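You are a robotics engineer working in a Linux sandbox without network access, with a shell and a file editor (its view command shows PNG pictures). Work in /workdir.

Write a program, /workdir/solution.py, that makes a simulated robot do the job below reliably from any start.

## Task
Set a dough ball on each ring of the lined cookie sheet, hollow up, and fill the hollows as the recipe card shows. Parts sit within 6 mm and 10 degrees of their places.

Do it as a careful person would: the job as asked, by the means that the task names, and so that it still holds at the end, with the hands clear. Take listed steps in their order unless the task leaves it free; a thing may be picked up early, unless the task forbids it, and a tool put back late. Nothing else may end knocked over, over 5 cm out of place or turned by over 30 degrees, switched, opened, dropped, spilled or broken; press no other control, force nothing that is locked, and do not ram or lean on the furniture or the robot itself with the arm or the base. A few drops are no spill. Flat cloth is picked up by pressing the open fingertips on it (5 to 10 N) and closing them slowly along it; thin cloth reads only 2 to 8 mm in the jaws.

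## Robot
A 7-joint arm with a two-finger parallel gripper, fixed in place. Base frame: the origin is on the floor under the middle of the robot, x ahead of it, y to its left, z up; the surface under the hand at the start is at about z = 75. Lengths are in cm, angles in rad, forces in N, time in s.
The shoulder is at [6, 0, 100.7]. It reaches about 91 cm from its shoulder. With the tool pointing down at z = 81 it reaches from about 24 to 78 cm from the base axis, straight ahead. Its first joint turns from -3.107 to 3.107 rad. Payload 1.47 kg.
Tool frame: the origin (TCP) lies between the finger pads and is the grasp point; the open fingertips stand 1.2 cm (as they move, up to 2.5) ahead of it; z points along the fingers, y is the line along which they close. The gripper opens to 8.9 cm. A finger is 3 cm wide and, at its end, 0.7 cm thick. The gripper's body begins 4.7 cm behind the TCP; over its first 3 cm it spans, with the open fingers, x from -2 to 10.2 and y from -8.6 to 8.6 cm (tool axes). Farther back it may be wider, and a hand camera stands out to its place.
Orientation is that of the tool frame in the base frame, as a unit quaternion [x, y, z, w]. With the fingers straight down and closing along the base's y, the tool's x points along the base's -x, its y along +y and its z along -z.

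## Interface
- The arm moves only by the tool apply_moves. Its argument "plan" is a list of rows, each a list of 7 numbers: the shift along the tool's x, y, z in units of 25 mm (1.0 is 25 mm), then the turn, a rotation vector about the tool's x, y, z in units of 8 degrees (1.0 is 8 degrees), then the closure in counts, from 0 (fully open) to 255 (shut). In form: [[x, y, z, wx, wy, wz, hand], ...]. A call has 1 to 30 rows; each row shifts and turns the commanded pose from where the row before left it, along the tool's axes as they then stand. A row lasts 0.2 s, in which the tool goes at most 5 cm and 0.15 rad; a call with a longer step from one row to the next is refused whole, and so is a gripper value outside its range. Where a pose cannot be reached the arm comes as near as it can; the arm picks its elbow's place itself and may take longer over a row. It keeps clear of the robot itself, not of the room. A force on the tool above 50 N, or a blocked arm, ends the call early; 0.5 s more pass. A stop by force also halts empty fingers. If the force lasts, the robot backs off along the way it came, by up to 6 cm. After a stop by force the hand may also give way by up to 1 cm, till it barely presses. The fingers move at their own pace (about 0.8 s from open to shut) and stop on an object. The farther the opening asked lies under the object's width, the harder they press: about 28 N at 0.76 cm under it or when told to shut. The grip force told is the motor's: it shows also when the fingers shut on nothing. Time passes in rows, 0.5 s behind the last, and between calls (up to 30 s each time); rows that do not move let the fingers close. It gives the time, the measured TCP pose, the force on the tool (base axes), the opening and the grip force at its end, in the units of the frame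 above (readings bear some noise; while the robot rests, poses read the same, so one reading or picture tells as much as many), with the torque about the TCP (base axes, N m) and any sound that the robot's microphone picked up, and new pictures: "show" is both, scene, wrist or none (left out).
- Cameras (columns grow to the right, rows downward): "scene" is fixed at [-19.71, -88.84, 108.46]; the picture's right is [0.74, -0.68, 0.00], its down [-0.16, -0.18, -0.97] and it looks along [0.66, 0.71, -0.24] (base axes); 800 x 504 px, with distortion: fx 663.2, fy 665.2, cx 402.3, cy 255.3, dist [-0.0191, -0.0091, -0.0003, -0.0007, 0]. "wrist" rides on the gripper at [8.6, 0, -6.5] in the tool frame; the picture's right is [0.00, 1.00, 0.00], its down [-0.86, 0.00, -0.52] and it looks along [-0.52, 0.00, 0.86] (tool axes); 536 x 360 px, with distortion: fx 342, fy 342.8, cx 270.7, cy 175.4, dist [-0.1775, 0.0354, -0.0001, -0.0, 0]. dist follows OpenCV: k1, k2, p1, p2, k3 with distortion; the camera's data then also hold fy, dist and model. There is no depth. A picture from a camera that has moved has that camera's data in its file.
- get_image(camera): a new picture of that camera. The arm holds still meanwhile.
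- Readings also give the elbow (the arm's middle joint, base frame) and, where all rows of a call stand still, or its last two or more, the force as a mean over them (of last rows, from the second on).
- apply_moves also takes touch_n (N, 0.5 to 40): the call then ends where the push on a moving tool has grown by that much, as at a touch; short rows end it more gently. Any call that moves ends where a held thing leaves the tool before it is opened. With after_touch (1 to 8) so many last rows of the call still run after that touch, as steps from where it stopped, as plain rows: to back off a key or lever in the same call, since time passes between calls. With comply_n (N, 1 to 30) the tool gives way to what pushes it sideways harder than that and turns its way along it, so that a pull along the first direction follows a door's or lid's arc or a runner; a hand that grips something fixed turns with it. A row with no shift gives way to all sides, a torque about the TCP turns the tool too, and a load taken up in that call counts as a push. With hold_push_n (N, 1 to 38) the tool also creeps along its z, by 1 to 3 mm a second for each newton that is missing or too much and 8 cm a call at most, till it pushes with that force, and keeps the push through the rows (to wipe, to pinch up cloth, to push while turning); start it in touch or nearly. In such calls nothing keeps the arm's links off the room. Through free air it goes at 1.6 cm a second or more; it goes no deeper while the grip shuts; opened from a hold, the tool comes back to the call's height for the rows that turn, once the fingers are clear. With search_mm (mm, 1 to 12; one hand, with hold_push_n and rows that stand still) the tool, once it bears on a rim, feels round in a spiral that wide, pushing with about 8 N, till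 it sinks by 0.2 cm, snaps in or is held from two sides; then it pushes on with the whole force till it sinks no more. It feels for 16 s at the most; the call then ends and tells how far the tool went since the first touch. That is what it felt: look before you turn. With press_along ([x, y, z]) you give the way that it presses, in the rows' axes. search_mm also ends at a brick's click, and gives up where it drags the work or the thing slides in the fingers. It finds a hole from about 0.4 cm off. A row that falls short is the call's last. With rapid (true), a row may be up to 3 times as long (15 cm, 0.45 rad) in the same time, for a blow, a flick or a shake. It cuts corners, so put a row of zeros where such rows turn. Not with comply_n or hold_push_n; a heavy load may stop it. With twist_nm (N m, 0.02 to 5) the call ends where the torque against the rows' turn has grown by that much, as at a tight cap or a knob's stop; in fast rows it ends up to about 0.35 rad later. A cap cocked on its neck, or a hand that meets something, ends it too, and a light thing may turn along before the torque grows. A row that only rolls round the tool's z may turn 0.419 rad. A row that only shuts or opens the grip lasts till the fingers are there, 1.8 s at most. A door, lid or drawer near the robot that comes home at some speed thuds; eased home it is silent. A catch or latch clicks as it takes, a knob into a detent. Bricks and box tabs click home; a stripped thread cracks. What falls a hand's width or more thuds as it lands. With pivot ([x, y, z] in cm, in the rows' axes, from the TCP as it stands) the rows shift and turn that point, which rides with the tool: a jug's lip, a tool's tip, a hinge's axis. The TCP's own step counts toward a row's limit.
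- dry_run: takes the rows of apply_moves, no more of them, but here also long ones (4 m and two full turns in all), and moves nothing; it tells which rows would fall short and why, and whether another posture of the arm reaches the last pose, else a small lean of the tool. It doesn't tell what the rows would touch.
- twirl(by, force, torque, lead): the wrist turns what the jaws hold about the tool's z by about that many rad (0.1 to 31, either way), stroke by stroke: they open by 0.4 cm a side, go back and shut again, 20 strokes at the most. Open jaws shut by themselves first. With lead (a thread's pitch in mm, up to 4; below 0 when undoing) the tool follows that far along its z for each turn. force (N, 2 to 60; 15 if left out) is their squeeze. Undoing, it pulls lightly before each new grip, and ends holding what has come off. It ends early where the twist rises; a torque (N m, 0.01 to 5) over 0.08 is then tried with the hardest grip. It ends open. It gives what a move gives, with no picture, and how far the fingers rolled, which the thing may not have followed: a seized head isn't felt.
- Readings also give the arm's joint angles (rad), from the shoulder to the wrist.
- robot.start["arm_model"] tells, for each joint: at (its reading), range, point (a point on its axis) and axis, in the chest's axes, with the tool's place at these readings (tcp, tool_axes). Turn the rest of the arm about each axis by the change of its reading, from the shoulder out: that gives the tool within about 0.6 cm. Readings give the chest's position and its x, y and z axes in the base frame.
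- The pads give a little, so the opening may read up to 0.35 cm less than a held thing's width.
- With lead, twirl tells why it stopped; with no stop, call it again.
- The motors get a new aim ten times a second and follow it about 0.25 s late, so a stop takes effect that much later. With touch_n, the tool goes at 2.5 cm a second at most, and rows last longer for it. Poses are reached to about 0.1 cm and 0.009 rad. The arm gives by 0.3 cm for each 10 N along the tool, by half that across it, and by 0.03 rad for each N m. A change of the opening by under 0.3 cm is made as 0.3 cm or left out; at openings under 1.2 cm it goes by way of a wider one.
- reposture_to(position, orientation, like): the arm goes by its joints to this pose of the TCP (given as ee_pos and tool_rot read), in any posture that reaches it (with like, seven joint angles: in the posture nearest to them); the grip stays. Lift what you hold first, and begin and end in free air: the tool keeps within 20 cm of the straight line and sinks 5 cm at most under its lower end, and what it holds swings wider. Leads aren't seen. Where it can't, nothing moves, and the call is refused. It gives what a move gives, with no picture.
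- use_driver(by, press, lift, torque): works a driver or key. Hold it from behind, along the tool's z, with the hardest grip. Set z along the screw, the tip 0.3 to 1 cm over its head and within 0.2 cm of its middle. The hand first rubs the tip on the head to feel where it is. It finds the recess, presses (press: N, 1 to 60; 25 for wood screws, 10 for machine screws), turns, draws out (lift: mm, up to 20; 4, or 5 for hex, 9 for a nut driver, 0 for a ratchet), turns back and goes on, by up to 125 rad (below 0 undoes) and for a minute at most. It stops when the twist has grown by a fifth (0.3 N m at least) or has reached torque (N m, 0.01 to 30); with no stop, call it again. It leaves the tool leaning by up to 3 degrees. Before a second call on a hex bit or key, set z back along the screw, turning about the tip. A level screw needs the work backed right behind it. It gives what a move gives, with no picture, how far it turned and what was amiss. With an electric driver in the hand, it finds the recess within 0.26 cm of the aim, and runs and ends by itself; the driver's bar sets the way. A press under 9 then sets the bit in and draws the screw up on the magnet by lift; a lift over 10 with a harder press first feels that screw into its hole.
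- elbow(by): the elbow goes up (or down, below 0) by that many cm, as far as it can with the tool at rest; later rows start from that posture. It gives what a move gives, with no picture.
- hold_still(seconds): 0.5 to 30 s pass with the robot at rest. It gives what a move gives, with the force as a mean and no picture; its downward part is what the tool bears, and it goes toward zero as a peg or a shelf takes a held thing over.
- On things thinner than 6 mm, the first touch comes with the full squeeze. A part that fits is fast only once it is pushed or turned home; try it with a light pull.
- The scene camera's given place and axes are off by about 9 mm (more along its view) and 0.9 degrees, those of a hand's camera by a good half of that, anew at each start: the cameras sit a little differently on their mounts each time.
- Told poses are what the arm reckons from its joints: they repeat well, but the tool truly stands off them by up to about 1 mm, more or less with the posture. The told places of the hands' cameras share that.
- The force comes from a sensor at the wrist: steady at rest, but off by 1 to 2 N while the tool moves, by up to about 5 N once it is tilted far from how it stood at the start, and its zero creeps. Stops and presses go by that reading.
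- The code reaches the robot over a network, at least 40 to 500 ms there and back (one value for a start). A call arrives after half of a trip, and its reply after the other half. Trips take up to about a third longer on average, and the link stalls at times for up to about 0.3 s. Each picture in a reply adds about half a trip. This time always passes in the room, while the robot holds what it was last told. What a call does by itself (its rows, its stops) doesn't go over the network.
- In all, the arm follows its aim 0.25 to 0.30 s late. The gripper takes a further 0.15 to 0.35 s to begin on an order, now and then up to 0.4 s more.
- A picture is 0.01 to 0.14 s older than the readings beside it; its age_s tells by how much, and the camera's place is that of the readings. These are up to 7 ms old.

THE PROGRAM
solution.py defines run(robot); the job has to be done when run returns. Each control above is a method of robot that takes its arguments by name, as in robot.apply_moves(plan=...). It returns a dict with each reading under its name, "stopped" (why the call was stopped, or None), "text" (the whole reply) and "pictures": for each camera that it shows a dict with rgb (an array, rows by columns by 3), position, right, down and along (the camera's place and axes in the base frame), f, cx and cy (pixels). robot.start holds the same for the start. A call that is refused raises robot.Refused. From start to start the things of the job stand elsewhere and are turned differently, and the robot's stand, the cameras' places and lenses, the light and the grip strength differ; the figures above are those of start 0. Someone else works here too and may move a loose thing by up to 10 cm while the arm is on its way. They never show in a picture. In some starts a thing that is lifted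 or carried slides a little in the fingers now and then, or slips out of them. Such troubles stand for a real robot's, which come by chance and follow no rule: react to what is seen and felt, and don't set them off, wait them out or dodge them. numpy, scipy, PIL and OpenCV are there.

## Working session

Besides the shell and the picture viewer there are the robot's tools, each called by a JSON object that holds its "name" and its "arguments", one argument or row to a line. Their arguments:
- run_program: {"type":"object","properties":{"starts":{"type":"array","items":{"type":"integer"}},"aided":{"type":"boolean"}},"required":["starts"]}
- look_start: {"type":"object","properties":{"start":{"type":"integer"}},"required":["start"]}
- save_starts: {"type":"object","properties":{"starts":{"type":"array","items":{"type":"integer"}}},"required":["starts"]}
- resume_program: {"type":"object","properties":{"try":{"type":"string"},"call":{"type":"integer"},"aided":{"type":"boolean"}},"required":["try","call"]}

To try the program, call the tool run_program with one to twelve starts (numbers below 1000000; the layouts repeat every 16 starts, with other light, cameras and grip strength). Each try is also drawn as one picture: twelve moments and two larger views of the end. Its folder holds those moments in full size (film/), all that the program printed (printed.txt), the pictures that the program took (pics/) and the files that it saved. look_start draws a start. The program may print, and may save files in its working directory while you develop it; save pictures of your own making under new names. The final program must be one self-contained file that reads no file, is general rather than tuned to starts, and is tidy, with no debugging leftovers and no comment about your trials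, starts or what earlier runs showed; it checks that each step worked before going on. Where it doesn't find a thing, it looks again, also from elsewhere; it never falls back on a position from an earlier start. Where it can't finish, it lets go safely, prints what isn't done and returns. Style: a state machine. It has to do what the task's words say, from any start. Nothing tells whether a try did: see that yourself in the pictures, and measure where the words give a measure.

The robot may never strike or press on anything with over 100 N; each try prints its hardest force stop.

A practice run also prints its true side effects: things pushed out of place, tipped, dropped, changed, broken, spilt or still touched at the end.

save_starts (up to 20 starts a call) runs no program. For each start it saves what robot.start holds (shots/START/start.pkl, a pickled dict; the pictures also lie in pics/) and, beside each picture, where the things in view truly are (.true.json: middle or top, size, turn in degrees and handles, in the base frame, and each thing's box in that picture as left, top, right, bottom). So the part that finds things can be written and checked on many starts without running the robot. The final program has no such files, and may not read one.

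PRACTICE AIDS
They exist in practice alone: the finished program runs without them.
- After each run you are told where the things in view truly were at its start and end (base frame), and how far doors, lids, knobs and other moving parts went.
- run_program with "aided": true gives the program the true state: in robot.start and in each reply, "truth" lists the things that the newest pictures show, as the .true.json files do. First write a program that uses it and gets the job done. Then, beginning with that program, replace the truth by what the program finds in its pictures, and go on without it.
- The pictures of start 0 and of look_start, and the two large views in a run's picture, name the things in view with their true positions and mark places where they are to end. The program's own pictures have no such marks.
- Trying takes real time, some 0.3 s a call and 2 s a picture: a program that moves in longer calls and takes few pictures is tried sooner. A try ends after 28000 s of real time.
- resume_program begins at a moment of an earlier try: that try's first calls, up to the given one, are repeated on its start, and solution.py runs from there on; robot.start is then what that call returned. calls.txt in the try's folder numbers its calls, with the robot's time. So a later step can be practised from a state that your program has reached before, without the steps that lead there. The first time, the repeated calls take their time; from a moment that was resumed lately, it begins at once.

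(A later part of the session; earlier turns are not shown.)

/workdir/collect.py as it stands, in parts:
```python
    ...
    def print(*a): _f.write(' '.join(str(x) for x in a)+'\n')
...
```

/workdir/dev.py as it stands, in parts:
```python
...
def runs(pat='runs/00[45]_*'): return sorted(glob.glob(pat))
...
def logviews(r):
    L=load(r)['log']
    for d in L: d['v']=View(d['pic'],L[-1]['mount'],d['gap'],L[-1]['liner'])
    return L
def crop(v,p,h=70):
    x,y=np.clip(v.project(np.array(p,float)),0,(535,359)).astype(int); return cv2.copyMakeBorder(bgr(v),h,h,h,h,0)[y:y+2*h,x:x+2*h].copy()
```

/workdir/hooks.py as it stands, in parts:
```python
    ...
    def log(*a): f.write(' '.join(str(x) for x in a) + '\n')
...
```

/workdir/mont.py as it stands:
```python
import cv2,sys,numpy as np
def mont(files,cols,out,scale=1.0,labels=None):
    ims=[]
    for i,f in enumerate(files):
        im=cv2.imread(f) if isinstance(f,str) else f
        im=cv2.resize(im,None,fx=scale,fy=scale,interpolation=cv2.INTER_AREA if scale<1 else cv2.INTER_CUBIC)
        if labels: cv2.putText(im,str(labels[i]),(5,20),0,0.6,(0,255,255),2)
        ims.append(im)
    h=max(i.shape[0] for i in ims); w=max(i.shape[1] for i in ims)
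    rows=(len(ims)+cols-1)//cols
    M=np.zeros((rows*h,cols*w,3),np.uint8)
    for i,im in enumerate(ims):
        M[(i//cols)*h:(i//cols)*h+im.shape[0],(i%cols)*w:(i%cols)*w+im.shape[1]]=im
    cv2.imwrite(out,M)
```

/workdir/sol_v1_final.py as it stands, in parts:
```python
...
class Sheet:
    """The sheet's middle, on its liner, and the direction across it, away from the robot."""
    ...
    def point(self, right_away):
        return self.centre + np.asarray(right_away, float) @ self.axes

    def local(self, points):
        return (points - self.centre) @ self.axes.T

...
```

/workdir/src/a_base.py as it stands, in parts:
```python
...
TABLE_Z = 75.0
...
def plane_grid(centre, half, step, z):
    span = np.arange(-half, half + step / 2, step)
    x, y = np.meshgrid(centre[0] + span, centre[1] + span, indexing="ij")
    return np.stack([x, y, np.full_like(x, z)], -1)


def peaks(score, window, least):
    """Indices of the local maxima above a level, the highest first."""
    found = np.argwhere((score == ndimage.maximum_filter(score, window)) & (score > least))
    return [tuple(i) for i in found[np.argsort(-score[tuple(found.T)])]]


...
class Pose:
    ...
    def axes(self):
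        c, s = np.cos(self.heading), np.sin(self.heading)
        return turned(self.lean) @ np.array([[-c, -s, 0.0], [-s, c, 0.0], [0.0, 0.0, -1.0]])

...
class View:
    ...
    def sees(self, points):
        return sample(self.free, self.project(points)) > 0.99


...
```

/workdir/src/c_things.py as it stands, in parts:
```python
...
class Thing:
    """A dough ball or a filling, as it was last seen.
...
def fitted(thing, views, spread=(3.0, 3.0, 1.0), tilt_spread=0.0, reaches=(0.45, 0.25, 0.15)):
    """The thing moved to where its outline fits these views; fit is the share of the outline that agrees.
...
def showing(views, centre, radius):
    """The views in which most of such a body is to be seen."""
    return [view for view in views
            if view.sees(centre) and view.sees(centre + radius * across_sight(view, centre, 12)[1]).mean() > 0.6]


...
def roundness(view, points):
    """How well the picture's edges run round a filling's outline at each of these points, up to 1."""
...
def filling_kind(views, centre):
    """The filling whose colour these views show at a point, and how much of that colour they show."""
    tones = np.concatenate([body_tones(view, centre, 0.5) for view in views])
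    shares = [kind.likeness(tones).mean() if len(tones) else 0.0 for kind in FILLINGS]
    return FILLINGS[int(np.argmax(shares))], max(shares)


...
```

View /workdir/runs/028_start33/film.png

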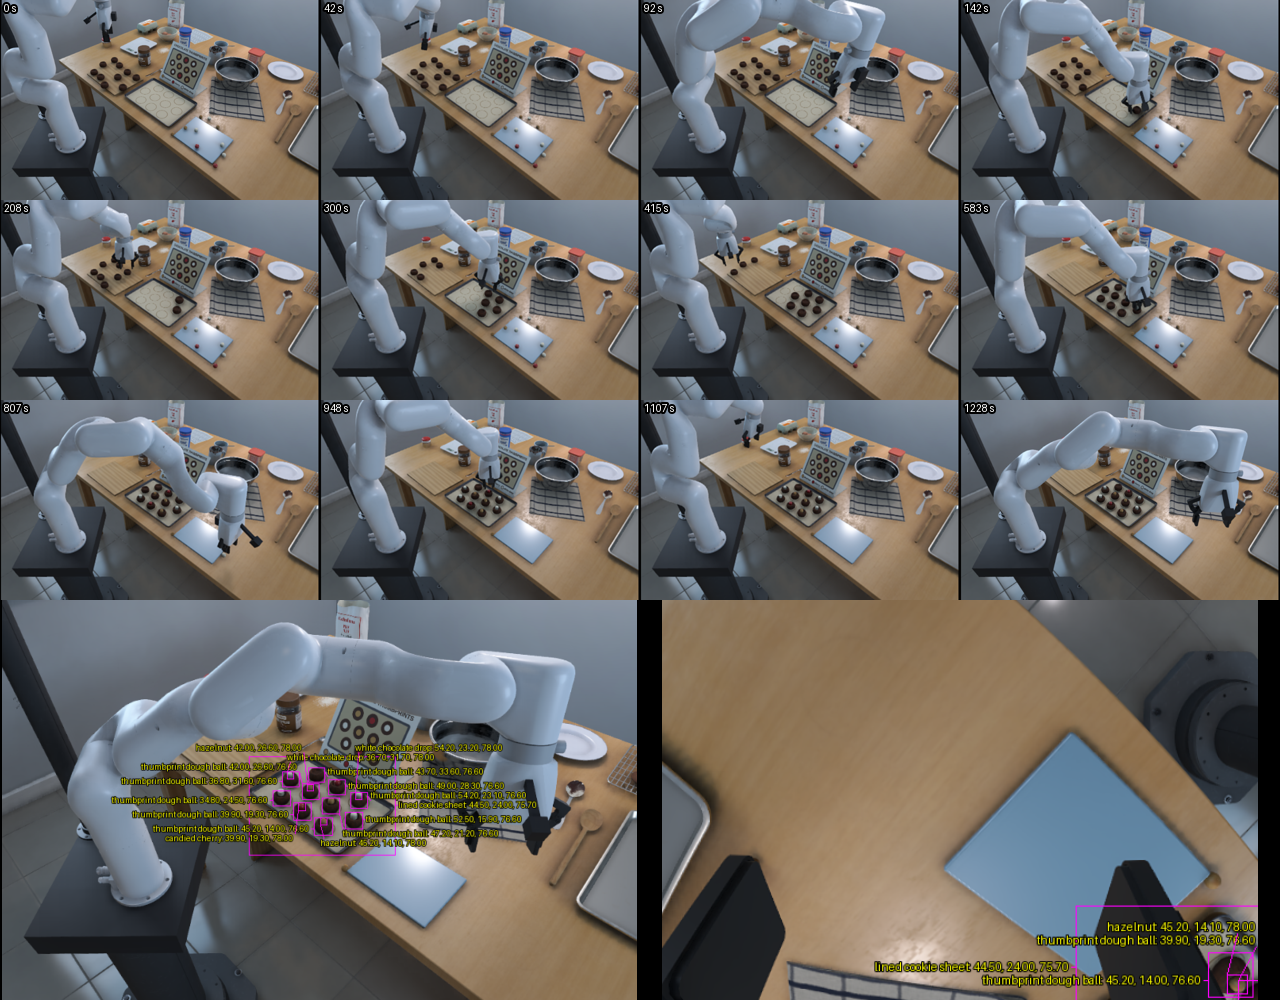

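```bash
cd /workdir && cat src/c_things.py
```

```text
# ---------------------------------------------------------------- dough balls and fillings

@dataclass(frozen=True)
class Kind:
    """A kind of thing: its shape, its look and how it is gripped.

    The shape is a spheroid, cut flat at half_height and widest a little under its middle (belly).
    The tone is lightness, redness and blueness, each with its spread; crispness is how round it must look.
    closings are the openings that are asked in turn until the fingers press with squeeze.
    margins are the gaps that the open fingers may leave on each side of it.
    A filling's profile is its true shape, as (radius, height) from its flat base up.
    """
    name: str
    radius: float
    pole: float
    half_height: float
    tone: tuple
    spread: tuple
    belly: float = 0.0
    crispness: float = 0.0
    closings: tuple = (1.26, 1.1)
    squeeze: float = 2.5
    margins: tuple = (0.7, 0.5, 0.35)
    profile: tuple = ()

    @property
    def hold(self):
        return self.closings[0]

    def likeness(self, tones):
        """Near 1 for tones of this kind, near 0 for others."""
        squares = ((tones - np.float32(self.tone)) / np.float32(self.spread)) ** 2
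        return np.exp(-0.5 * np.sum(squares * squares, -1))

    def size_ratio(self, offsets, axis):
        """Under 1 for points inside the body, 1 on its skin."""
        along = offsets @ axis
        across = np.sum(offsets ** 2, -1) - along ** 2
        return np.sqrt(np.maximum(across / self.radius ** 2 + ((along + self.belly) / self.pole) ** 2,
                                  (along / self.half_height) ** 2))


DOUGH = Kind("dough ball", 2.165, 1.94, 1.2, (-1.9, 0.31, 0.0), (0.95, 0.2, 0.2), belly=0.145,
             closings=(3.85, 3.7, 3.5, 3.3, 3.1), squeeze=1.0, margins=(0.7, 0.5, 0.3))
HAZELNUT = Kind("hazelnut", 0.8, 0.8, 0.8, (-0.6, 0.19, -0.31), (0.75, 0.17, 0.19), crispness=0.35,
                profile=((0.4, -0.85), (0.75, -0.6), (0.8, -0.23), (0.73, 0.22), (0.42, 0.6), (0.0, 0.85)))
CHERRY = Kind("cherry", 0.86, 0.86, 0.86, (-1.5, 1.05, 0.22), (1.0, 0.42, 0.3), crispness=0.4,
              closings=(1.38, 1.22), profile=((0.47, -0.77), (0.75, -0.585), (0.83, -0.33), (0.86, -0.035),
                                              (0.78, 0.4), (0.535, 0.7), (0.21, 0.77)))
WHITE_DROP = Kind("white drop", 0.87, 0.87, 0.87, (-0.15, -0.05, 0.06), (0.75, 0.13, 0.16), crispness=0.56,
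                  profile=((0.84, -0.75), (0.8, 0.12), (0.63, 0.52), (0.0, 0.76)))
FILLINGS = (HAZELNUT, CHERRY, WHITE_DROP)


@dataclass(eq=False)
class Thing:
    """A dough ball or a filling, as it was last seen.

    misses holds the headings with which grips failed, slack how far off its ring's middle it may be seen.
    It is doubted once a close view has missed it, and confirmed if a search finds it there all the same.
    """
    kind: Kind
    centre: np.ndarray
    axis: np.ndarray = field(default_factory=UP.copy)
    fit: float = 0.0
    views: list = field(default_factory=list)
    misses: list = field(default_factory=list)
    slack: float = 0.42
    doubted: bool = False
    confirmed: bool = False

    @property
    def top(self):
        return self.centre[2] + self.kind.half_height + (self.kind.radius - self.kind.half_height) * np.sin(self.tilt)

    @property
    def tilt(self):
        return np.arccos(min(1.0, abs(self.axis[2])))


def grazing(kind, offsets, rays, axis):
    """The least size ratio along rays that pass the centre at these offsets."""
    steps = np.linspace(-1, 1, 41 if kind is DOUGH else 1)[:, None] * (kind.radius - kind.half_height) * 1.3
    return kind.size_ratio(offsets[:, None] + steps * rays[:, None], axis).min(1)


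def across_sight(view, centre, count):
    """The line of sight to a point and unit spokes square to it."""
    sight = unit(centre - view.place)
    first = unit(np.cross(view.axes[:, 1], sight))
    angles = np.linspace(0, 2 * np.pi, count, endpoint=False)[:, None]
    return sight, np.cos(angles) * first + np.sin(angles) * np.cross(sight, first)


def outline(view, thing, reach):
    """Rays through the thing's edge, sought within reach of the expected one, and how many were in view."""
    kind = thing.kind
    sight, spokes = across_sight(view, thing.centre, 40)
    pixel = np.linalg.norm(thing.centre - view.place) / view.focal[0]
    expected = kind.pole / grazing(kind, spokes * kind.pole, np.tile(sight, (40, 1)), thing.axis)
    count = int(np.ceil(2 * reach / pixel)) + 5
    shifts = np.arange(-count, count + 1) * pixel / 2
    pixels = view.project(thing.centre + spokes[:, None] * (expected[:, None] + shifts)[..., None])
    tones, colours = sample(view.tones, pixels), sample(view.rgb / view.liner, pixels)
    slope = np.linalg.norm(ndimage.gaussian_filter1d(colours, 1.6, axis=1, order=1), axis=-1)
    like = kind.likeness(tones)
    inside, outside = like[:, :-10], like[:, 10:]
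    change = np.clip(inside - outside, 0, 1) + (0.02 if kind is DOUGH else 0.15)
    score = slope[:, 5:-5] * change * np.exp(-0.5 * (shifts[5:-5] / reach) ** 2)
    rows = np.arange(len(spokes))
    best = score.argmax(1) + 5
    nearby = best[:, None] + np.arange(-3, 4)
    weight = np.maximum(slope[rows[:, None], nearby] - 0.5 * slope[rows, best][:, None], 0) + 1e-9
    edge = np.sum(pixels[rows[:, None], nearby] * weight[..., None], 1) / weight.sum(1)[:, None]
    shown = sample(view.free, pixels[:, count - 4:count + 5]).min(1) > 0.99
    good = shown & (sample(view.free, edge) > 0.99) & (slope[rows, best] > 0.004)
    if kind is DOUGH:
        good &= change[rows, best - 5] > 0.2
    return (view.rays(edge[good]) if good.any() else np.zeros((0, 3))), int(shown.sum())


def fitted(thing, views, spread=(3.0, 3.0, 1.0), tilt_spread=0.0, reaches=(0.45, 0.25, 0.15)):
    """The thing moved to where its outline fits these views; fit is the share of the outline that agrees.

    spread (by coordinate) and tilt_spread tell how far its place and axis may be off.
    """
    kind, start, x = thing.kind, thing, np.zeros(5)
    noise = 0.07 if kind is DOUGH else 0.05
    first = unit(np.cross(start.axis, (0.6, 0.8, 0.01)))
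    swings = np.array([first, np.cross(start.axis, first)])

    def posed(x):
        return start.centre + x[:3] * spread, turned(tilt_spread * x[3:] @ swings) @ start.axis

    for reach in reaches:
        edges = [outline(view, thing, reach * kind.radius) for view in views]
        rays = np.concatenate([found for found, _ in edges])
        if len(rays) < 12:
            return Thing(kind, start.centre, start.axis, 0.0, views)
        origins = np.concatenate([np.tile(view.place, (len(found), 1)) for view, (found, _) in zip(views, edges)])

        def misses(x):
            centre, axis = posed(x)
            offsets = origins - centre
            offsets -= rays * np.sum(offsets * rays, 1)[:, None]
            return np.linalg.norm(offsets, axis=1) * (1 - 1 / grazing(kind, offsets, rays, axis))

        def errors(x):
            scaled = misses(x) / noise
            return np.r_[np.sign(scaled) * np.sqrt(np.log1p(scaled ** 2)) * 0.7, x]

        x = least_squares(errors, x, max_nfev=25).x
        agree = np.sum(np.abs(misses(x)) < 2.2 * noise) / max(sum(shown for _, shown in edges), 20)
        thing = Thing(kind, *posed(x), agree, views)
    return thing


def body_tones(view, centre, radius):
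    """The tones that a view shows within this radius of a point."""
    spokes = across_sight(view, centre, 12)[1]
    points = centre + np.concatenate([spokes * radius * part for part in (0.35, 0.7, 1.0)])
    return sample(view.tones, view.project(points[view.sees(points)])) if view.sees(points).any() else np.zeros((0, 3))


def showing(views, centre, radius):
    """The views in which most of such a body is to be seen."""
    return [view for view in views
            if view.sees(centre) and view.sees(centre + radius * across_sight(view, centre, 12)[1]).mean() > 0.6]


def distinct(things, least):
    """Of things that lie closer together than this, the one that fits best."""
    kept = []
    for thing in sorted(things, key=lambda t: -t.fit):
        if all(np.linalg.norm(thing.centre - other.centre) > least for other in kept):
            kept.append(thing)
    return kept


def find_dough(views, centre, half):
    """The dough balls in a square of the table."""
    grid = plane_grid(centre, half, 0.25, TABLE_Z + 2.0)
    disc = (np.hypot(*np.mgrid[-6:7, -6:7]) <= 6).astype(np.float32)
    total, weight = np.zeros(grid.shape[:2]), np.zeros(grid.shape[:2])
    for view in views:
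        pixels = view.project(grid)
        free = sample(view.free, pixels)
        total += cv2.filter2D(sample(DOUGH.likeness(view.tones), pixels) * free, -1, disc / disc.sum())
        weight += cv2.filter2D(free, -1, disc / disc.sum())
    score = ndimage.gaussian_filter(total / np.maximum(weight, 0.7), 1.5)
    balls = []
    for index in peaks(score, 11, 0.4)[:24]:
        seen = showing(views, grid[index], DOUGH.radius)
        if seen:
            ball = fitted(Thing(DOUGH, grid[index]), seen, tilt_spread=0.5)
            if ball.fit > 0.55 and TABLE_Z + 0.7 < ball.centre[2] < TABLE_Z + 5.0:
                balls.append(ball)
    return distinct(balls, 2.3)


def roundness(view, points):
    """How well the picture's edges run round a filling's outline at each of these points, up to 1."""
    smooth = cv2.GaussianBlur(view.tones, (0, 0), 0.8) * np.float32([1.0, 2.0, 2.0])
    gx, gy = (cv2.Sobel(smooth, -1, *d, scale=1 / 8) for d in ((1, 0), (0, 1)))
    cosine, sine, power = np.sum(gx * gx - gy * gy, 2), np.sum(2 * gx * gy, 2), np.sum(gx * gx + gy * gy, 2)
    gain = view.free / (power + 0.012 ** 2 + 2 * np.median(power))
    pixels = view.project(points)
    free = sample(view.free, pixels) > 0.99
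    rims = view.project(points + 0.83 * unit(np.cross(points - view.place, view.axes[:, 1])))
    level = np.round(np.log(np.clip(np.linalg.norm(rims - pixels, axis=-1), 5, 40)) / 0.1)
    score = np.zeros(points.shape[:-1])
    for step in np.unique(level[free]):
        size = np.exp(0.1 * step)
        half = int(size * 1.3 + 2)
        y, x = np.mgrid[-half:half + 1, -half:half + 1]
        ring = np.exp(-((np.hypot(x, y) - size) / (0.6 + 0.08 * size)) ** 2)
        ring, twice = ring / ring.sum(), 2 * np.arctan2(y, x)
        match = (cv2.filter2D(cosine * gain, -1, ring * np.cos(twice))
                 + cv2.filter2D(sine * gain, -1, ring * np.sin(twice)))
        here = free & (level == step)
        score[here] = sample(match, pixels[here])
    return score, free


def filling_kind(views, centre):
    """The filling whose colour these views show at a point, and how much of that colour they show."""
    tones = np.concatenate([body_tones(view, centre, 0.5) for view in views])
    shares = [kind.likeness(tones).mean() if len(tones) else 0.0 for kind in FILLINGS]
    return FILLINGS[int(np.argmax(shares))], max(shares)


def find_fillings(views, centre, half, heights=(0.8, 1.2, 1.6), expected=False):
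    """The fillings in a square of the table, their centres at about these heights over it.

    Where one is expected, its height is taken as known and a fainter outline will do.
    """
    spread, strictness, least_apart = (0.02, 0.7, 0.5) if expected else (0.4, 1.0, 1.2)
    grid = np.stack([plane_grid(centre, half, 0.15, TABLE_Z + height) for height in heights])
    scores, frees = zip(*(roundness(view, grid) for view in views))
    score = np.sum(scores, 0) / np.maximum(np.sum(frees, 0), min(len(views), 1.5))
    found = []
    for index in peaks(score, (2 * len(heights), 9, 9), 0.2)[:30]:
        seen = showing(views, grid[index], 0.85)
        kind, share = filling_kind(seen, grid[index]) if seen else (None, 0.0)
        if share > 0.3 and score[index] > strictness * kind.crispness:
            thing = fitted(Thing(kind, grid[index]), seen, (1.0, 1.0, spread), reaches=(0.35, 0.25))
            if thing.fit > 0.45:
                found.append(thing)
    return distinct(found, least_apart)


# ---------------------------------------------------------------- which way up a filling lies

AXES = np.concatenate([UP * np.cos(tilt) + np.sin(tilt) * direction(np.arange(0, 6.25, 0.11 / (np.sin(tilt) + 0.01)))
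                       for tilt in np.linspace(0, np.pi, 31)])
NUDGES = np.array([(x, y, wider) for x, y in product(np.arange(-8, 9) * 0.025, repeat=2) if np.hypot(x, y) < 0.21
                   for wider in (-0.04, -0.02, 0.0, 0.02, 0.04)])


def silhouettes(kind, normals):
    """For each of AXES, how far out a filling's outline lies on the spokes along which it has these normals."""
    radii, heights = np.transpose(kind.profile)
    along = (AXES @ normals.T)[..., None]
    across = np.sqrt(np.maximum(np.sum(normals ** 2, 1)[:, None] - along ** 2, 0))
    tangents = np.max(across * radii + along * heights, -1)
    return np.min([np.roll(tangents, k, 1) / np.cos(2 * np.pi * k / len(normals)) for k in range(-6, 7)], 0)


def axis_scores(view, thing):
    """For each of AXES, how well the edges in a close view follow the filling's outline."""
    step, count = 0.0125, 48
    sight, spokes = across_sight(view, thing.centre, count)
    pixels = view.project(thing.centre + spokes[:, None] * np.arange(0, 1.4, step)[:, None])
    colours = sample(view.rgb / view.liner, pixels)
    slope = np.linalg.norm(ndimage.gaussian_filter1d(colours, 2.0, axis=1, order=1), axis=-1)
    slope /= ndimage.gaussian_filter1d(colours.mean(-1), 10, axis=1) + 0.1
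    edges = slope / (slope + 0.012) * (slope / (ndimage.maximum_filter1d(slope, 13, axis=1) + 1e-9)) ** 2
    edges *= sample(view.free, pixels).min(1, keepdims=True) > 0.99
    outlines = silhouettes(thing.kind, spokes - thing.kind.radius / np.linalg.norm(thing.centre - view.place) * sight)
    shifts = NUDGES @ (direction(np.arange(count) * 2 * np.pi / count) + UP).T
    places = np.round(outlines / step).astype(int) + edges.shape[1] * np.arange(count)
    return np.max([edges.take(places + shift).mean(1) for shift in np.round(shifts / step).astype(int)], 0)


def filling_axis(views, thing):
    """The direction from a filling's base to its top, upright unless the views tell otherwise; None if it is gone."""
    scores = np.mean([axis_scores(view, thing) for view in views], 0)
    if scores.max() < 0.45 or filling_kind(views, thing.centre)[0] is not thing.kind:
        return None
    return AXES[scores.argmax()] if scores.max() > scores[0] + 0.02 else UP


# ---------------------------------------------------------------- the platter and the board

@dataclass
class Slab:
    """A rectangle on the table, as an obstacle. With a wall it is hollow, like the sheet's rim."""
    centre: np.ndarray
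    axes: np.ndarray
    half: np.ndarray
    top: float
    wall: float = np.inf

    def distance(self, points):
        """How far points lie outside it as seen from above; below 0 over it."""
        past = np.abs((points - self.centre) @ self.axes.T) - self.half
        outside = np.linalg.norm(np.maximum(past, 0), axis=-1) + np.minimum(past.max(-1), 0)
        return np.maximum(outside, -outside - self.wall)


def find_platter(views, centre, half):
    """The blue platter in a square of the table, or None."""
    step = 0.1
    grid = plane_grid(centre, half, step, PLATTER_Z)
    blue, seen = np.zeros(grid.shape[:2]), np.zeros(grid.shape[:2])
    for view in views:
        pixels = view.project(grid)
        tones, free = sample(view.tones, pixels), sample(view.free, pixels) > 0.99
        blue += free & (tones[..., 2] - tones[..., 1] > 0.15) & (tones[..., 0] > -1.0)
        seen += free
    mask = cv2.morphologyEx(((blue > 0.55 * seen) & (seen > 1)).astype(np.uint8), cv2.MORPH_OPEN, np.ones((21, 21)))
    best, most = None, 100.0
    for contour in cv2.findContours(mask, cv2.RETR_EXTERNAL, cv2.CHAIN_APPROX_SIMPLE)[0]:
        corners = cv2.boxPoints(cv2.minAreaRect(contour))[:, ::-1] * step
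        sides = np.pad(np.diff(corners[:3], axis=0), ((0, 0), (0, 1)))
        size, area = np.linalg.norm(sides, axis=1), cv2.contourArea(contour) * step ** 2
        if area > max(most, 0.88 * size.prod()) and size.max() < 26:
            best, most = Slab(grid[0, 0] + (*corners.mean(0), 0), unit(sides), size / 2 + 0.1, PLATTER_Z), area
    return best


def find_board(views, sheet, balls):
    """The board, as the rectangle of its size with the clearest edges near the balls that lie on it, or None."""
    raised = np.array([ball.centre for ball in balls if abs(ball.centre[2] - BOARD_Z - DOUGH.half_height) < 0.2])
    if len(raised) < 3:
        return None
    step, half = 0.2, np.array([14.0, 10.0])
    span, (wide, deep) = np.arange(-26, 26, step), np.round(half / step).astype(int)
    flat = np.stack(np.meshgrid(span, span, indexing="ij"), -1)
    middle, best, most = at_height(raised.mean(0), BOARD_Z), None, 0.0
    for turn in np.radians(np.arange(-16, 16.1, 1.0)):
        axes = Sheet(middle, sheet.facing + turn).axes
        grid = middle + flat @ axes
        edges, seen = np.zeros((2,) + grid.shape[:2]), np.full(grid.shape[:2], 0.5)
        for view in views:
            pixels = view.project(grid)
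            free, light = sample(view.free, pixels) > 0.99, sample(view.tones, pixels)[..., 0]
            edges += np.minimum(np.abs(np.gradient(light)), 0.05) * (free & (light > -1.2))
            seen += free
        ends = ndimage.uniform_filter1d(edges[0] / seen, 2 * deep, axis=1)
        sides = ndimage.uniform_filter1d(edges[1] / seen, 2 * wide, axis=0)
        score = np.roll(ends, wide, 0) + np.roll(ends, -wide, 0) + np.roll(sides, deep, 1) + np.roll(sides, -deep, 1)
        spread = (raised - middle) @ axes.T
        score *= np.all((flat > spread.max(0) - half - 0.4) & (flat < spread.min(0) + half + 0.4), -1)
        if score.max() > most:
            most = score.max()
            best = Slab(grid[np.unravel_index(score.argmax(), score.shape)], axes, half + 0.2, BOARD_Z)
    return best


# ---------------------------------------------------------------- the card

CARD_PITCH = 5.1


def printed_fillings(view):
    """The middles of the light or red spots that a view shows inside brown rings."""
    light, red = view.tones[..., 0], view.tones[..., 1]
    brown = ((light < -1.1) & (red > 0.03) & (red < 0.62) & (view.free > 0)).astype(np.uint8)
    contours, tree = cv2.findContours(brown, cv2.RETR_CCOMP, cv2.CHAIN_APPROX_NONE)
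    spots = []
    for i, contour in enumerate(contours):
        if tree[0, i, 3] >= 0 and len(contour) > 15:
            edge = contour[:, 0].astype(float)
            middle, ellipse = edge.mean(0), cv2.fitEllipse(contour)[1]
            oval = abs(cv2.contourArea(contour) / (np.pi / 4 * np.prod(ellipse) + 1) - 1) < 0.15
            if oval and sample(brown.astype(np.float32), middle + 1.3 * (edge - middle)).mean() > 0.8:
                spots.append(middle)
    return np.array(spots).reshape(-1, 2)


def read_card(view, sheet):
    """The filling for each ring, as the card behind the sheet shows it, and the ground the card takes; or None."""
    spots = printed_fillings(view)
    if len(spots) < len(PATTERN):
        return None
    spots = spots[np.argsort(np.linalg.norm(spots - np.median(spots, 0), axis=1))[:len(PATTERN)]]
    right, away = sheet.axes
    upward, rays = unit(UP + 0.6 * away), view.rays(spots)
    flat = rays @ np.column_stack([right, upward]) / (rays @ np.cross(upward, right))[:, None]
    along = np.linalg.svd(flat - flat.mean(0))[2][0]
    along *= np.sign(along[0])
    rows = np.split(np.argsort(flat @ (along[1], -along[0])), (3, 7))
    order = np.concatenate([row[np.argsort(flat[row] @ along)] for row in rows])
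    mapping = cv2.findHomography(flat[order], PATTERN)[0]
    if mapping is None or np.abs(cv2.perspectiveTransform(flat[order][None], mapping)[0] - PATTERN).max() > 0.1:
        return None
    tones = sample(view.tones, spots[order][:, None] + 2.0 * direction(np.arange(6.0))[:, :2])
    shares = np.array([kind.likeness(np.median(tones, 1)) for kind in FILLINGS])
    if np.any(shares.max(0) < 0.1 + 2 * np.sort(shares, 0)[-2]):
        return None
    local = view.local_rays(spots[order])
    _, turn, shift = cv2.solvePnP(np.pad(PATTERN * CARD_PITCH, ((0, 0), (0, 1))), local[:, :2] / local[:, 2:],
                                  np.eye(3), None, flags=cv2.SOLVEPNP_SQPNP)
    across, slope, _ = (view.axes @ turned(turn)).T
    foot = on_plane(view.place + view.axes @ shift[:, 0], slope, TABLE_Z)
    axes = np.array([unit(at_height(across, 0)), unit(np.cross(UP, across))])
    return [FILLINGS[i] for i in shares.argmax(0)], Slab(foot + 6 * axes[1], axes, np.array([13.0, 6.0]), TABLE_Z + 20)
```

```bash
cd /workdir && cat dev.py; cat src/a_base.py
```

```text
import glob,pickle,os,sys,time
for f in sorted(glob.glob('/workdir/src/[a-y]_*.py')): exec(compile(open(f).read(),f,'exec'))
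from mont import mont
np.set_printoptions(suppress=True,precision=3,linewidth=200)
def runs(pat='runs/00[45]_*'): return sorted(glob.glob(pat))
def load(r):
    D=pickle.load(open(r+'/log.pkl','rb')); return D
def bgr(v): return np.ascontiguousarray(v.rgb[:,:,::-1]).astype(np.uint8)
def prep(r):
    """recalibrated views of a collecting run"""
    D=load(r); c=r+'/cal.pkl'
    if not os.path.exists(c):
        sheet=Sheet(at_height(D['sheet'][0],LINER_Z),D['sheet'][1]); views=[View(d['pic'],D['mount'],d['gap']) for d in D['log'] if d['tag']=='cal']
        m=D['mount']
        for _ in range(2): sheet,m,w=calibrate(views,sheet,m)
        print('cal',r,w); pickle.dump((sheet.centre,sheet.facing,m),open(c,'wb'))
    c,f,m=pickle.load(open(c,'rb')); V={}
    for d in D['log']: V.setdefault(d['tag'],[]).append(View(d['pic'],m,d['gap']))
    lin=liner_colour(V['cal'][:2],Sheet(c,f))
    for vs in V.values():
        for v in vs: v.liner=lin.astype(np.float32)
    T={}
    for d in D['log']:
        for t in d['truth']: T[(t['name'],round(t['centre'][0]),round(t['centre'][1]))]=t
    T=list(T.values()); T=[t for i,t in enumerate(T) if all(apart(t['centre'],u['centre'])>.5 or t['name']!=u['name'] for u in T[:i])]
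    return Sheet(c,f),V,T
def logviews(r):
    L=load(r)['log']
    for d in L: d['v']=View(d['pic'],L[-1]['mount'],d['gap'],L[-1]['liner'])
    return L
def crop(v,p,h=70):
    x,y=np.clip(v.project(np.array(p,float)),0,(535,359)).astype(int); return cv2.copyMakeBorder(bgr(v),h,h,h,h,0)[y:y+2*h,x:x+2*h].copy()
"""Thumbprint cookies: a dough ball on each ring of the sheet, each hollow filled as the card shows.

Lengths are in cm, angles in rad, forces in N, all in the robot's base frame.
"""
from dataclasses import dataclass, field
from enum import Enum, auto
from functools import cached_property
from itertools import combinations, product

import cv2
import numpy as np
from scipy import ndimage
from scipy.optimize import least_squares
from scipy.spatial.transform import Rotation

UP = np.array([0.0, 0.0, 1.0])
TABLE_Z = 75.0
LINER_Z = TABLE_Z + 0.4
PLATTER_Z = TABLE_Z + 0.8
BOARD_Z = TABLE_Z + 1.0
RIM_Z = TABLE_Z + 1.4

# The 3-4-3 pattern that sheet and card share: (to the right, away or up), in pitches.
PATTERN = np.array([(x, row * np.sqrt(0.75))
                    for row, xs in ((1, (-1, 0, 1)), (0, (-1.5, -0.5, 0.5, 1.5)), (-1, (-1, 0, 1)))
                    for x in xs])
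RING_PITCH = 7.4
RING_RADIUS = 2.63
SHEET_HALF = np.array([16.1, 11.1])

SHOULDER = np.array([6.0, 0.0, 100.7])
FULL_GAP = 8.9
CAMERA_AT = np.array([8.6, 0.0, -6.5])
CAMERA_PITCH = 0.543


def unit(v):
    return v / np.maximum(np.linalg.norm(v, axis=-1, keepdims=True), 1e-9)


def direction(angle):
    return np.stack([np.cos(angle), np.sin(angle), np.zeros_like(angle)], -1)


def turned(rotvec):
    return cv2.Rodrigues(np.asarray(rotvec, float))[0]


def wrapped(angle):
    return (angle + np.pi) % (2 * np.pi) - np.pi


def azimuth(point):
    return np.arctan2(point[1] - SHOULDER[1], point[0] - SHOULDER[0])


def at_height(point, z):
    return np.array([point[0], point[1], z])


def apart(a, b):
    """Distance as seen from above."""
    return np.linalg.norm(np.asarray(a)[..., :2] - np.asarray(b)[..., :2], axis=-1)


def sample(image, pixels):
    """The image at these (column, row) places, 0 outside it."""
    flat = np.asarray(pixels, np.float32).reshape(-1, 2)
    padded = np.concatenate([flat, np.zeros((-len(flat) % 1024, 2), np.float32)]).reshape(-1, 1024, 2)
    values = cv2.remap(image, padded, None, cv2.INTER_LINEAR)
    return values.reshape((-1,) + image.shape[2:])[:len(flat)].reshape(pixels.shape[:-1] + image.shape[2:])


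def plane_grid(centre, half, step, z):
    span = np.arange(-half, half + step / 2, step)
    x, y = np.meshgrid(centre[0] + span, centre[1] + span, indexing="ij")
    return np.stack([x, y, np.full_like(x, z)], -1)


def peaks(score, window, least):
    """Indices of the local maxima above a level, the highest first."""
    found = np.argwhere((score == ndimage.maximum_filter(score, window)) & (score > least))
    return [tuple(i) for i in found[np.argsort(-score[tuple(found.T)])]]


# ---------------------------------------------------------------- the hand

@dataclass
class Pose:
    """A tool pose: the way the hand camera looks out (heading), then a lean off the vertical."""
    point: np.ndarray
    heading: float
    lean: np.ndarray = field(default_factory=lambda: np.zeros(3))

    @property
    def axes(self):
        c, s = np.cos(self.heading), np.sin(self.heading)
        return turned(self.lean) @ np.array([[-c, -s, 0.0], [-s, c, 0.0], [0.0, 0.0, -1.0]])

    def shifted(self, by):
        return Pose(self.point + by, self.heading, self.lean)

    def at_z(self, z):
        return Pose(at_height(self.point, z), self.heading, self.lean)

    @property
    def swing(self):
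        """The heading as the last joint feels it: counted from the line that runs out from the shoulder."""
        return self.heading - azimuth(self.point)

    def toward(self, other, part):
        point = self.point + part * (other.point - self.point)
        return Pose(point, azimuth(point) + self.swing + part * (other.swing - self.swing),
                    self.lean + part * (other.lean - self.lean))

    def steps_to(self, goal, step):
        """Poses on the way to a goal, about this far apart and with no more turn between them than a row allows."""
        count = max(1, int(np.ceil(np.linalg.norm(goal.point - self.point) / step)))
        while True:
            way = [self.toward(goal, i / count) for i in range(count + 1)]
            if all(abs(b.heading - a.heading) + np.linalg.norm(b.lean - a.lean) < 0.14 for a, b in zip(way, way[1:])):
                return way[1:]
            count += 1

    def in_reach(self):
        """Whether the wrist lies within the arm's span, with some to spare."""
        along = self.axes[:, 2]
        out = self.point - 24.7 * along - SHOULDER
        return np.linalg.norm(out - 7.6 * unit(out - (out @ along) * along)) < 63.3

    def drawn_in(self):
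        """This pose, drawn toward the shoulder as far as is needed to reach it."""
        pose = self
        while not pose.in_reach() and apart(pose.point, SHOULDER) > 25:
            pose = pose.shifted(-direction(azimuth(pose.point)))
        return pose


def lean_toward(angle, amount):
    """The lean that swings the fingertips out in this direction."""
    return amount * direction(angle - np.pi / 2)


def tip_length(gap):
    """How far the fingertips stand ahead of the TCP; they swing on links."""
    return np.sqrt(5.5 ** 2 - (gap / 2 - 0.9) ** 2) - 3.0


def finger_boxes(gap):
    """One finger as boxes in the tool frame: (half width, inner y, outer y, rear z, front z)."""
    tip, inner = tip_length(gap), gap / 2
    return [(1.5, inner, inner + 0.75, tip - 3.6, tip), (1.6, inner, inner + 1.5, tip - 6.0, tip - 2.6)]


# ---------------------------------------------------------------- the hand camera

class View:
    """A picture of the hand camera, its told place corrected by the mounting error."""

    def __init__(self, picture, mount, gap, liner):
        self.rgb = picture["rgb"].astype(np.float32)
        self.liner = np.array(liner, np.float32)
        self.focal = np.array([picture["f"], picture.get("fy", picture["f"])])
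        self.centre = np.array([picture["cx"], picture["cy"]])
        self.dist = np.array(picture.get("dist", np.zeros(5)), float)
        self.told_place = np.array(picture["position"], float)
        self.told_axes = Rotation.from_matrix(
            np.column_stack([picture[k] for k in ("right", "down", "along")])).as_matrix()
        self.gap = gap
        self.remount(mount)

    def remount(self, mount):
        """Apply a mounting error: a shift and a rotation vector, in the camera's axes."""
        self.place = self.told_place + self.told_axes @ mount[:3]
        self.axes = self.told_axes @ turned(mount[3:])
        pitch = turned([0.0, -CAMERA_PITCH, 0.0]) @ turned([0.0, 0.0, np.pi / 2])
        self.tool_axes = self.told_axes @ pitch.T
        self.tool_point = self.told_place - self.tool_axes @ CAMERA_AT
        self.free = self.outside_fingers()

    @cached_property
    def tones(self):
        """Each pixel's lightness, redness and blueness, as logarithms relative to the liner's colour."""
        red, green, blue = np.log(cv2.GaussianBlur(self.rgb, (0, 0), 0.7) / self.liner + 0.01).transpose(2, 0, 1)
        return np.dstack([green, red - green, blue - green])

    def outside_fingers(self):
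        """1 where the picture shows the room, 0 on the fingers and the border."""
        free = np.zeros(self.rgb.shape[:2], np.uint8)
        free[2:-2, 2:-2] = 1
        for half, inner, outer, rear, front in finger_boxes(self.gap):
            for side in (-1, 1):
                corners = np.array([(x, side * y, z) for x in (-half - 0.15, half + 0.15)
                                    for y in (inner - 0.1, outer + 0.25) for z in (rear, front + 0.15)])
                outline = self.project(self.tool_point + corners @ self.tool_axes.T)
                cv2.fillConvexPoly(free, cv2.convexHull(outline.round().astype(np.int32)), 0)
        return free.astype(np.float32)

    def project(self, points):
        """The pixels at which points appear."""
        local = (points - self.place) @ self.axes
        depth = np.maximum(local[..., 2], 1e-3)
        x, y = local[..., 0] / depth, local[..., 1] / depth
        r2 = x * x + y * y
        k1, k2, p1, p2, k3 = self.dist
        lens = np.minimum(r2, 1.6)
        gain = 1 + lens * (k1 + lens * (k2 + lens * k3))
        bent = np.stack([x * gain + 2 * p1 * x * y + p2 * (lens + 2 * x * x),
                         y * gain + 2 * p2 * x * y + p1 * (lens + 2 * y * y)], -1)
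        return np.clip(bent * self.focal + self.centre, -5000, 5000)

    def local_rays(self, pixels):
        """The rays through pixels, in the camera's axes."""
        normal = ((pixels - self.centre) / self.focal).reshape(-1, 1, 2).astype(float)
        flat = cv2.undistortPointsIter(normal, np.eye(3), self.dist, None, None, (3, 20, 1e-9))[:, 0]
        return unit(np.column_stack([flat, np.ones(len(flat))]))

    def rays(self, pixels):
        return self.local_rays(pixels) @ self.axes.T

    def sees(self, points):
        return sample(self.free, self.project(points)) > 0.99


def on_plane(origin, rays, z):
    return origin + rays * ((z - origin[2]) / rays[..., 2:])


# ---------------------------------------------------------------- the arm

class Blocked(Exception):
    """A move through what should be free air was stopped."""


class Arm:
    """Moves by poses, keeps the newest readings and takes pictures."""

    def __init__(self, robot):
        self.robot = robot
        self.mount = np.zeros(6)
        self.liner = np.ones(3)
        self.closure = 0.0
        self.reading = robot.start
        self.pose = self.measured(0.0)

    @property
    def gap(self):
        return self.reading["finger_gap"]

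    @property
    def squeeze(self):
        return self.reading["finger_force"]

    def measured(self, heading_near):
        """The pose that the readings tell, its heading within half a turn of the given one."""
        axes = Rotation.from_quat(self.reading["tool_rot"]).as_matrix()
        swing = np.cross(-UP, axes[:, 2])
        lean = unit(swing) * np.arctan2(np.linalg.norm(swing), -axes[2, 2])
        back = turned(-lean) @ axes[:, 0]
        heading = heading_near + wrapped(np.arctan2(-back[1], -back[0]) - heading_near)
        return Pose(np.array(self.reading["ee_pos"], float), heading, lean)

    def move(self, *way, step=3.0, gap=None, touch=None):
        """Go through these poses, with this opening and ending at a touch of this force; False if it ended early."""
        if gap is not None:
            self.closure = float(np.clip(255 * (1 - gap / FULL_GAP), 0, 255))
        poses = [self.pose]
        for goal in way:
            poses += poses[-1].steps_to(goal, step)
        rows = [np.r_[a.axes.T @ (b.point - a.point) / 2.5,
                      Rotation.from_matrix(a.axes.T @ b.axes).as_rotvec(degrees=True) / 8,
                      self.closure].tolist() for a, b in zip(poses, poses[1:])]
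        guard = {} if touch is None else {"touch_n": touch}
        for first in range(0, len(rows), 30):
            self.reading = self.robot.apply_moves(plan=rows[first:first + 30], show="none", **guard)
            self.pose = poses[min(first + 30, len(rows))]
            reached = self.measured(self.pose.heading)
            if self.reading["stopped"] or np.linalg.norm(reached.point - self.pose.point) > 0.7:
                self.pose = reached
                return False
            if touch is None:
                self.pose = self.pose.toward(reached, 0.4)     # rows are relative, so errors would add up
        return True

    def travel(self, *way, **options):
        """A move that has to arrive."""
        if not self.move(*way, **options):
            raise Blocked(self.reading["stopped"] or "a pose was not reached")

    def set_gap(self, gap):
        """Work the fingers where the hand stands; brushing a thing on the way may end the call early."""
        for _ in range(3):
            if self.move(self.pose, gap=gap):
                break

    def shut_to(self, gap):
        """Shut the fingers this far and wait till two readings agree; False if they do not come to rest."""
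        self.set_gap(gap)
        for _ in range(10):
            width, squeeze = self.gap, self.squeeze
            if self.move(self.pose) and abs(self.gap - width) < 0.06 and abs(self.squeeze - squeeze) < 1.5:
                return True
        return False

    def raise_elbow(self):
        """The arm lets its elbow drift to one side; bring it back up when it has."""
        if abs(self.reading["joint angles"][2]) > 0.7:
            self.reading = self.robot.elbow(by=25)

    def reposture(self, pose):
        """Go to a pose with the elbow up and the wrist on the side of its range that the job uses."""
        around = azimuth(pose.point)
        like = [around, 0.0, 0.0, 1.9, 0.0, 1.3, around - pose.heading - np.pi]
        self.reading = self.robot.reposture_to(position=pose.point.tolist(), like=[float(q) for q in like],
                                               orientation=Rotation.from_matrix(pose.axes).as_quat().tolist())
        self.pose = self.measured(pose.heading)

    def look(self):
        picture = self.robot.get_image(camera="wrist")["pictures"]["wrist"]
        return View(picture, self.mount, self.gap, self.liner)


def viewpoint(target, height, swing, pitch=0.3):
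    """The pose whose camera, this high over the table and this far off the vertical, looks at a target.

    swing is the heading, counted from the line that runs from the shoulder to the target.
    """
    heading = azimuth(target) + swing
    lean = lean_toward(heading, pitch - CAMERA_PITCH)
    camera = at_height(target, TABLE_Z + height) - direction(heading) * height * np.tan(pitch - 0.1)
    return Pose(camera - Pose(camera, heading, lean).axes @ CAMERA_AT, heading, lean).drawn_in()
```

```bash
cd /workdir && cat > t.py <<'E'
exec(open('dev.py').read())
L=logviews('runs/028_start33')
S=Sheet(*L[-1]['info']['sheet'])
sv=[d for d in L if d['tag']=='survey']
print(len(sv))
for d in sv[:15]:
    for t in d['truth'] or []:
        if 'hazel' in t['name']: print(np.array(t['centre']),S.local(np.array(t['centre'])),t['tilt'])
p=S.point((19,-12)); p[2]=75.8
ims=[cv2.resize(crop(d['v'],p,60),None,fx=2,fy=2) for d in sv if d['v'].sees(p)]
print(len(ims))
ims=ims[:20]
while len(ims)%5: ims.append(ims[0]*0)
cv2.imwrite('v.png',np.vstack([np.hstack(ims[i:i+5]) for i in range(0,len(ims),5)]))
E
python t.py | sort | uniq -c
```

```text
      1 26
      1 80
     15 [55.4  4.7 76.6] [21.377 -6.033] 0
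     15 [63.4 12.  75.8] [21.886  4.785] 0
```

View /workdir/v.png

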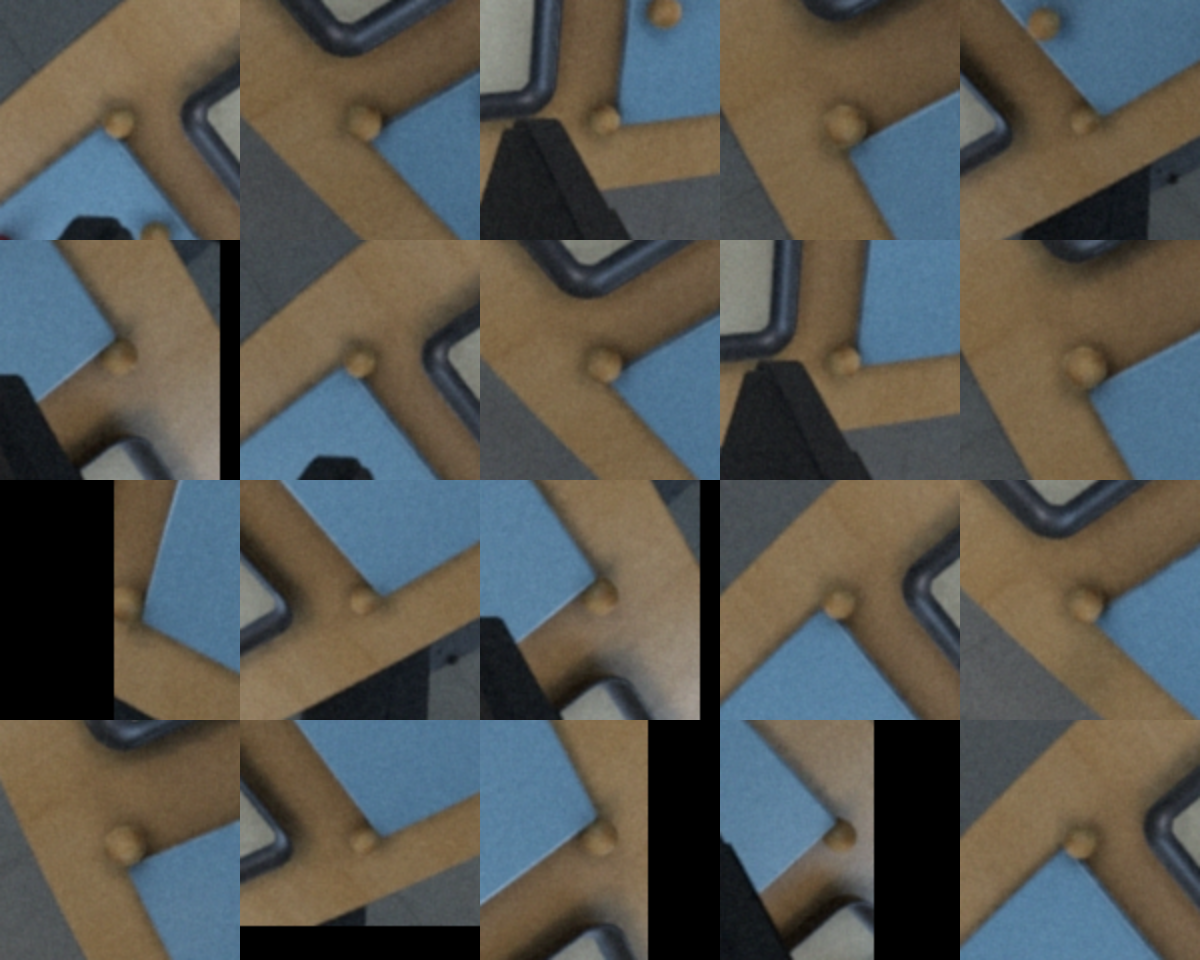

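```bash
cd /workdir && cat > t.py <<'E'
exec(open('dev.py').read())
L=logviews('runs/028_start33')
S=Sheet(*L[-1]['info']['sheet'])
sv=[d for d in L if d['tag']=='survey']
p=S.point((19,-12)); p[2]=75.8
for k in range(0,80,5):
    views=[d['v'] for d in sv[k:k+5]]
    if sum(v.sees(p) for v in views)<2: continue
    grid = np.stack([plane_grid(p, 3, 0.15, TABLE_Z + h) for h in (.8,1.2,1.6)])
    scores, frees = zip(*(roundness(view, grid) for view in views))
    score = np.sum(scores, 0) / np.maximum(np.sum(frees, 0), min(len(views), 1.5))
    for index in peaks(score,(6,9,9),.1)[:2]:
        seen=showing(views,grid[index],.85); kind,share=filling_kind(seen,grid[index])
        th=fitted(Thing(kind, grid[index]), seen, (1.0, 1.0, .4), reaches=(0.35, 0.25))
        print(k,S.local(grid[index]),grid[index][2],'score %.2f'%score[index],[round(float(s[index]),2) for s in scores],kind.name,'%.2f fit %.2f'%(share,th.fit),th.centre)
E
python t.py
```

```text
5 [ 18.682 -12.106] 76.2 score 0.41 [0.56, 0.0, 0.27, 0.0, 0.0] hazelnut 1.00 fit 0.68 [49.405  2.064 76.04 ]
5 [ 21.016 -11.472] 75.8 score 0.29 [0.22, 0.0, 0.33, 0.31, 0.0] white drop 0.00 fit 0.72 [51.042  1.277 75.995]
10 [ 19. -12.] 75.8 score 0.31 [0.0, 0.36, 0.0, 0.22, 0.36] hazelnut 0.99 fit 0.78 [49.557  1.95  75.63 ]
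10 [ 21.016 -11.472] 75.8 score 0.29 [0.0, 0.29, 0.29, 0.32, 0.28] white drop 0.00 fit 0.59 [51.129  1.099 75.773]
20 [ 18.894 -12.106] 75.8 score 0.45 [0.51, 0.0, 0.38, 0.0, 0.0] hazelnut 1.00 fit 0.65 [49.578  1.89  75.708]
20 [ 21.016 -11.472] 75.8 score 0.28 [0.23, 0.0, 0.31, 0.3, 0.0] white drop 0.00 fit 0.59 [51.099  1.182 75.751]
25 [ 19.106 -12.106] 75.8 score 0.31 [0.0, 0.42, 0.18, 0.2, 0.45] hazelnut 0.99 fit 0.82 [49.576  1.944 75.662]
25 [ 21.016 -11.472] 75.8 score 0.30 [0.0, 0.29, 0.31, 0.3, 0.3] white drop 0.00 fit 0.66 [51.046  1.122 75.677]
40 [ 19.106 -12.106] 75.8 score 0.38 [0.45, 0.0, 0.31, 0.0, 0.0] hazelnut 0.99 fit 0.65 [49.516  1.991 75.994]
40 [ 21.016 -11.472] 75.8 score 0.27 [0.27, 0.3, 0.25, 0.0, 0.0] white drop 0.00 fit 0.62 [51.179  1.153 75.789]
45 [ 21.016 -11.472] 75.8 score 0.30 [0.0, 0.3, 0.32, 0.28, 0.3] white drop 0.00 fit 0.61 [51.272  1.116 75.907]
45 [ 19.106 -12.106] 75.8 score 0.28 [0.0, 0.28, 0.0, 0.17, 0.38] hazelnut 0.99 fit 0.70 [49.551  1.894 75.703]
65 [ 19.106 -12.106] 75.8 score 0.44 [0.52, 0.0, 0.35, 0.0, 0.0] hazelnut 1.00 fit 0.76 [49.436  2.143 76.161]
65 [ 21.016 -11.472] 75.8 score 0.28 [0.26, 0.3, 0.29, 0.0, 0.0] white drop 0.00 fit 0.50 [51.204  0.821 75.539]
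70 [ 20.91  -11.366] 75.8 score 0.28 [0.0, 0.33, 0.27, 0.3, 0.2] white drop 0.00 fit 0.71 [50.984  1.221 75.603]
70 [ 19.106 -12.106] 76.2 score 0.26 [0.0, 0.33, 0.0, 0.27, 0.19] hazelnut 0.99 fit 0.58 [49.537  1.795 75.91 ]
```

```bash
cd /workdir && ls -d runs/*/ | sed 's/_start.*//' | sort | uniq -c | tr '\n' ' '; nproc; cat > t.py <<'E'
exec(open('dev.py').read())
from multiprocessing import Pool
def job(r):
    try: L=logviews(r)
    except Exception as e: return []
    if not L or 'info' not in L[-1] or not L[-1]['info'].get('sheet'): return []
    S=Sheet(*L[-1]['info']['sheet'])
    sv=[d for d in L if d['tag']=='survey'][:15]
    if len(sv)<15: return []
    out=[]
    for k,right in ((0,-34),(5,0),(10,32)):
        views=[d['v'] for d in sv[k:k+5]]
        centre=S.point((right,-3)); half=18*np.abs(S.axes[0]).sum()
        grid = np.stack([plane_grid(centre, half, 0.15, TABLE_Z + h) for h in (.8,1.2,1.6)])
        scores, frees = zip(*(roundness(view, grid) for view in views))
        score = np.sum(scores, 0) / np.maximum(np.sum(frees, 0), 1.5)
        pk=peaks(score,(6,9,9),.17)
        for rank,index in enumerate(pk[:80]):
            seen=showing(views,grid[index],.85)
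            if not seen or np.abs(S.local(grid[index])-(right,-3)).max()>18: continue
            kind,share=filling_kind(seen,grid[index])
            if share<.3: continue
            th=fitted(Thing(kind, grid[index]), seen, (1.0, 1.0, .4), reaches=(0.35, 0.25))
            out.append((r,k,kind.name,*S.local(th.centre),th.centre[2],float(score[index]),share,th.fit,len(seen),rank,th.centre))
    return out
R=[r for r in runs('runs/02[0-58]_*') if os.path.exists(r+'/log.pkl')]
with Pool(8) as p: O=sum(p.map(job,R),[])
pickle.dump(O,open('cand.pkl','wb')); print(len(R),len(O))
E
OMP_NUM_THREADS=1 python t.py
```

```text
Shell command timed out.
Tool interaction exceeded 880.0 seconds.
```

```bash

```

```text
(no output)
```

```bash
cd /workdir && pkill -f "python t.py"; nproc; free -g; ls -d runs/*/ | sed 's/_start.*//' | sort | uniq -c | tr '\n' ' '; du -sh runs; ls -la runs/028_start33/log.pkl; df -h . | tail -1; cat /sys/fs/cgroup/memory.max /sys/fs/cgroup/cpu.max 2>/dev/null
```

```text
2
               total        used        free      shared  buff/cache   available
Mem:               3           0           3           0           0           3
Swap:              0           0           0
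      1 runs/002       1 runs/003       2 runs/004      10 runs/005       1 runs/006       4 runs/007       8 runs/008       1 runs/009       1 runs/010       1 runs/011       1 runs/012       4 runs/013       1 runs/014       1 runs/015       1 runs/016       1 runs/017       1 runs/018       1 runs/019       1 runs/020       6 runs/021      10 runs/022       2 runs/023       1 runs/024       3 runs/025       1 runs/026       4 runs/027       6 runs/028 4.9G	runs
-rw-r--r-- 1 agent agent 95634261 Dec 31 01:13 runs/028_start33/log.pkl
/dev/vda        252G  6.3G   75G   8% /
```

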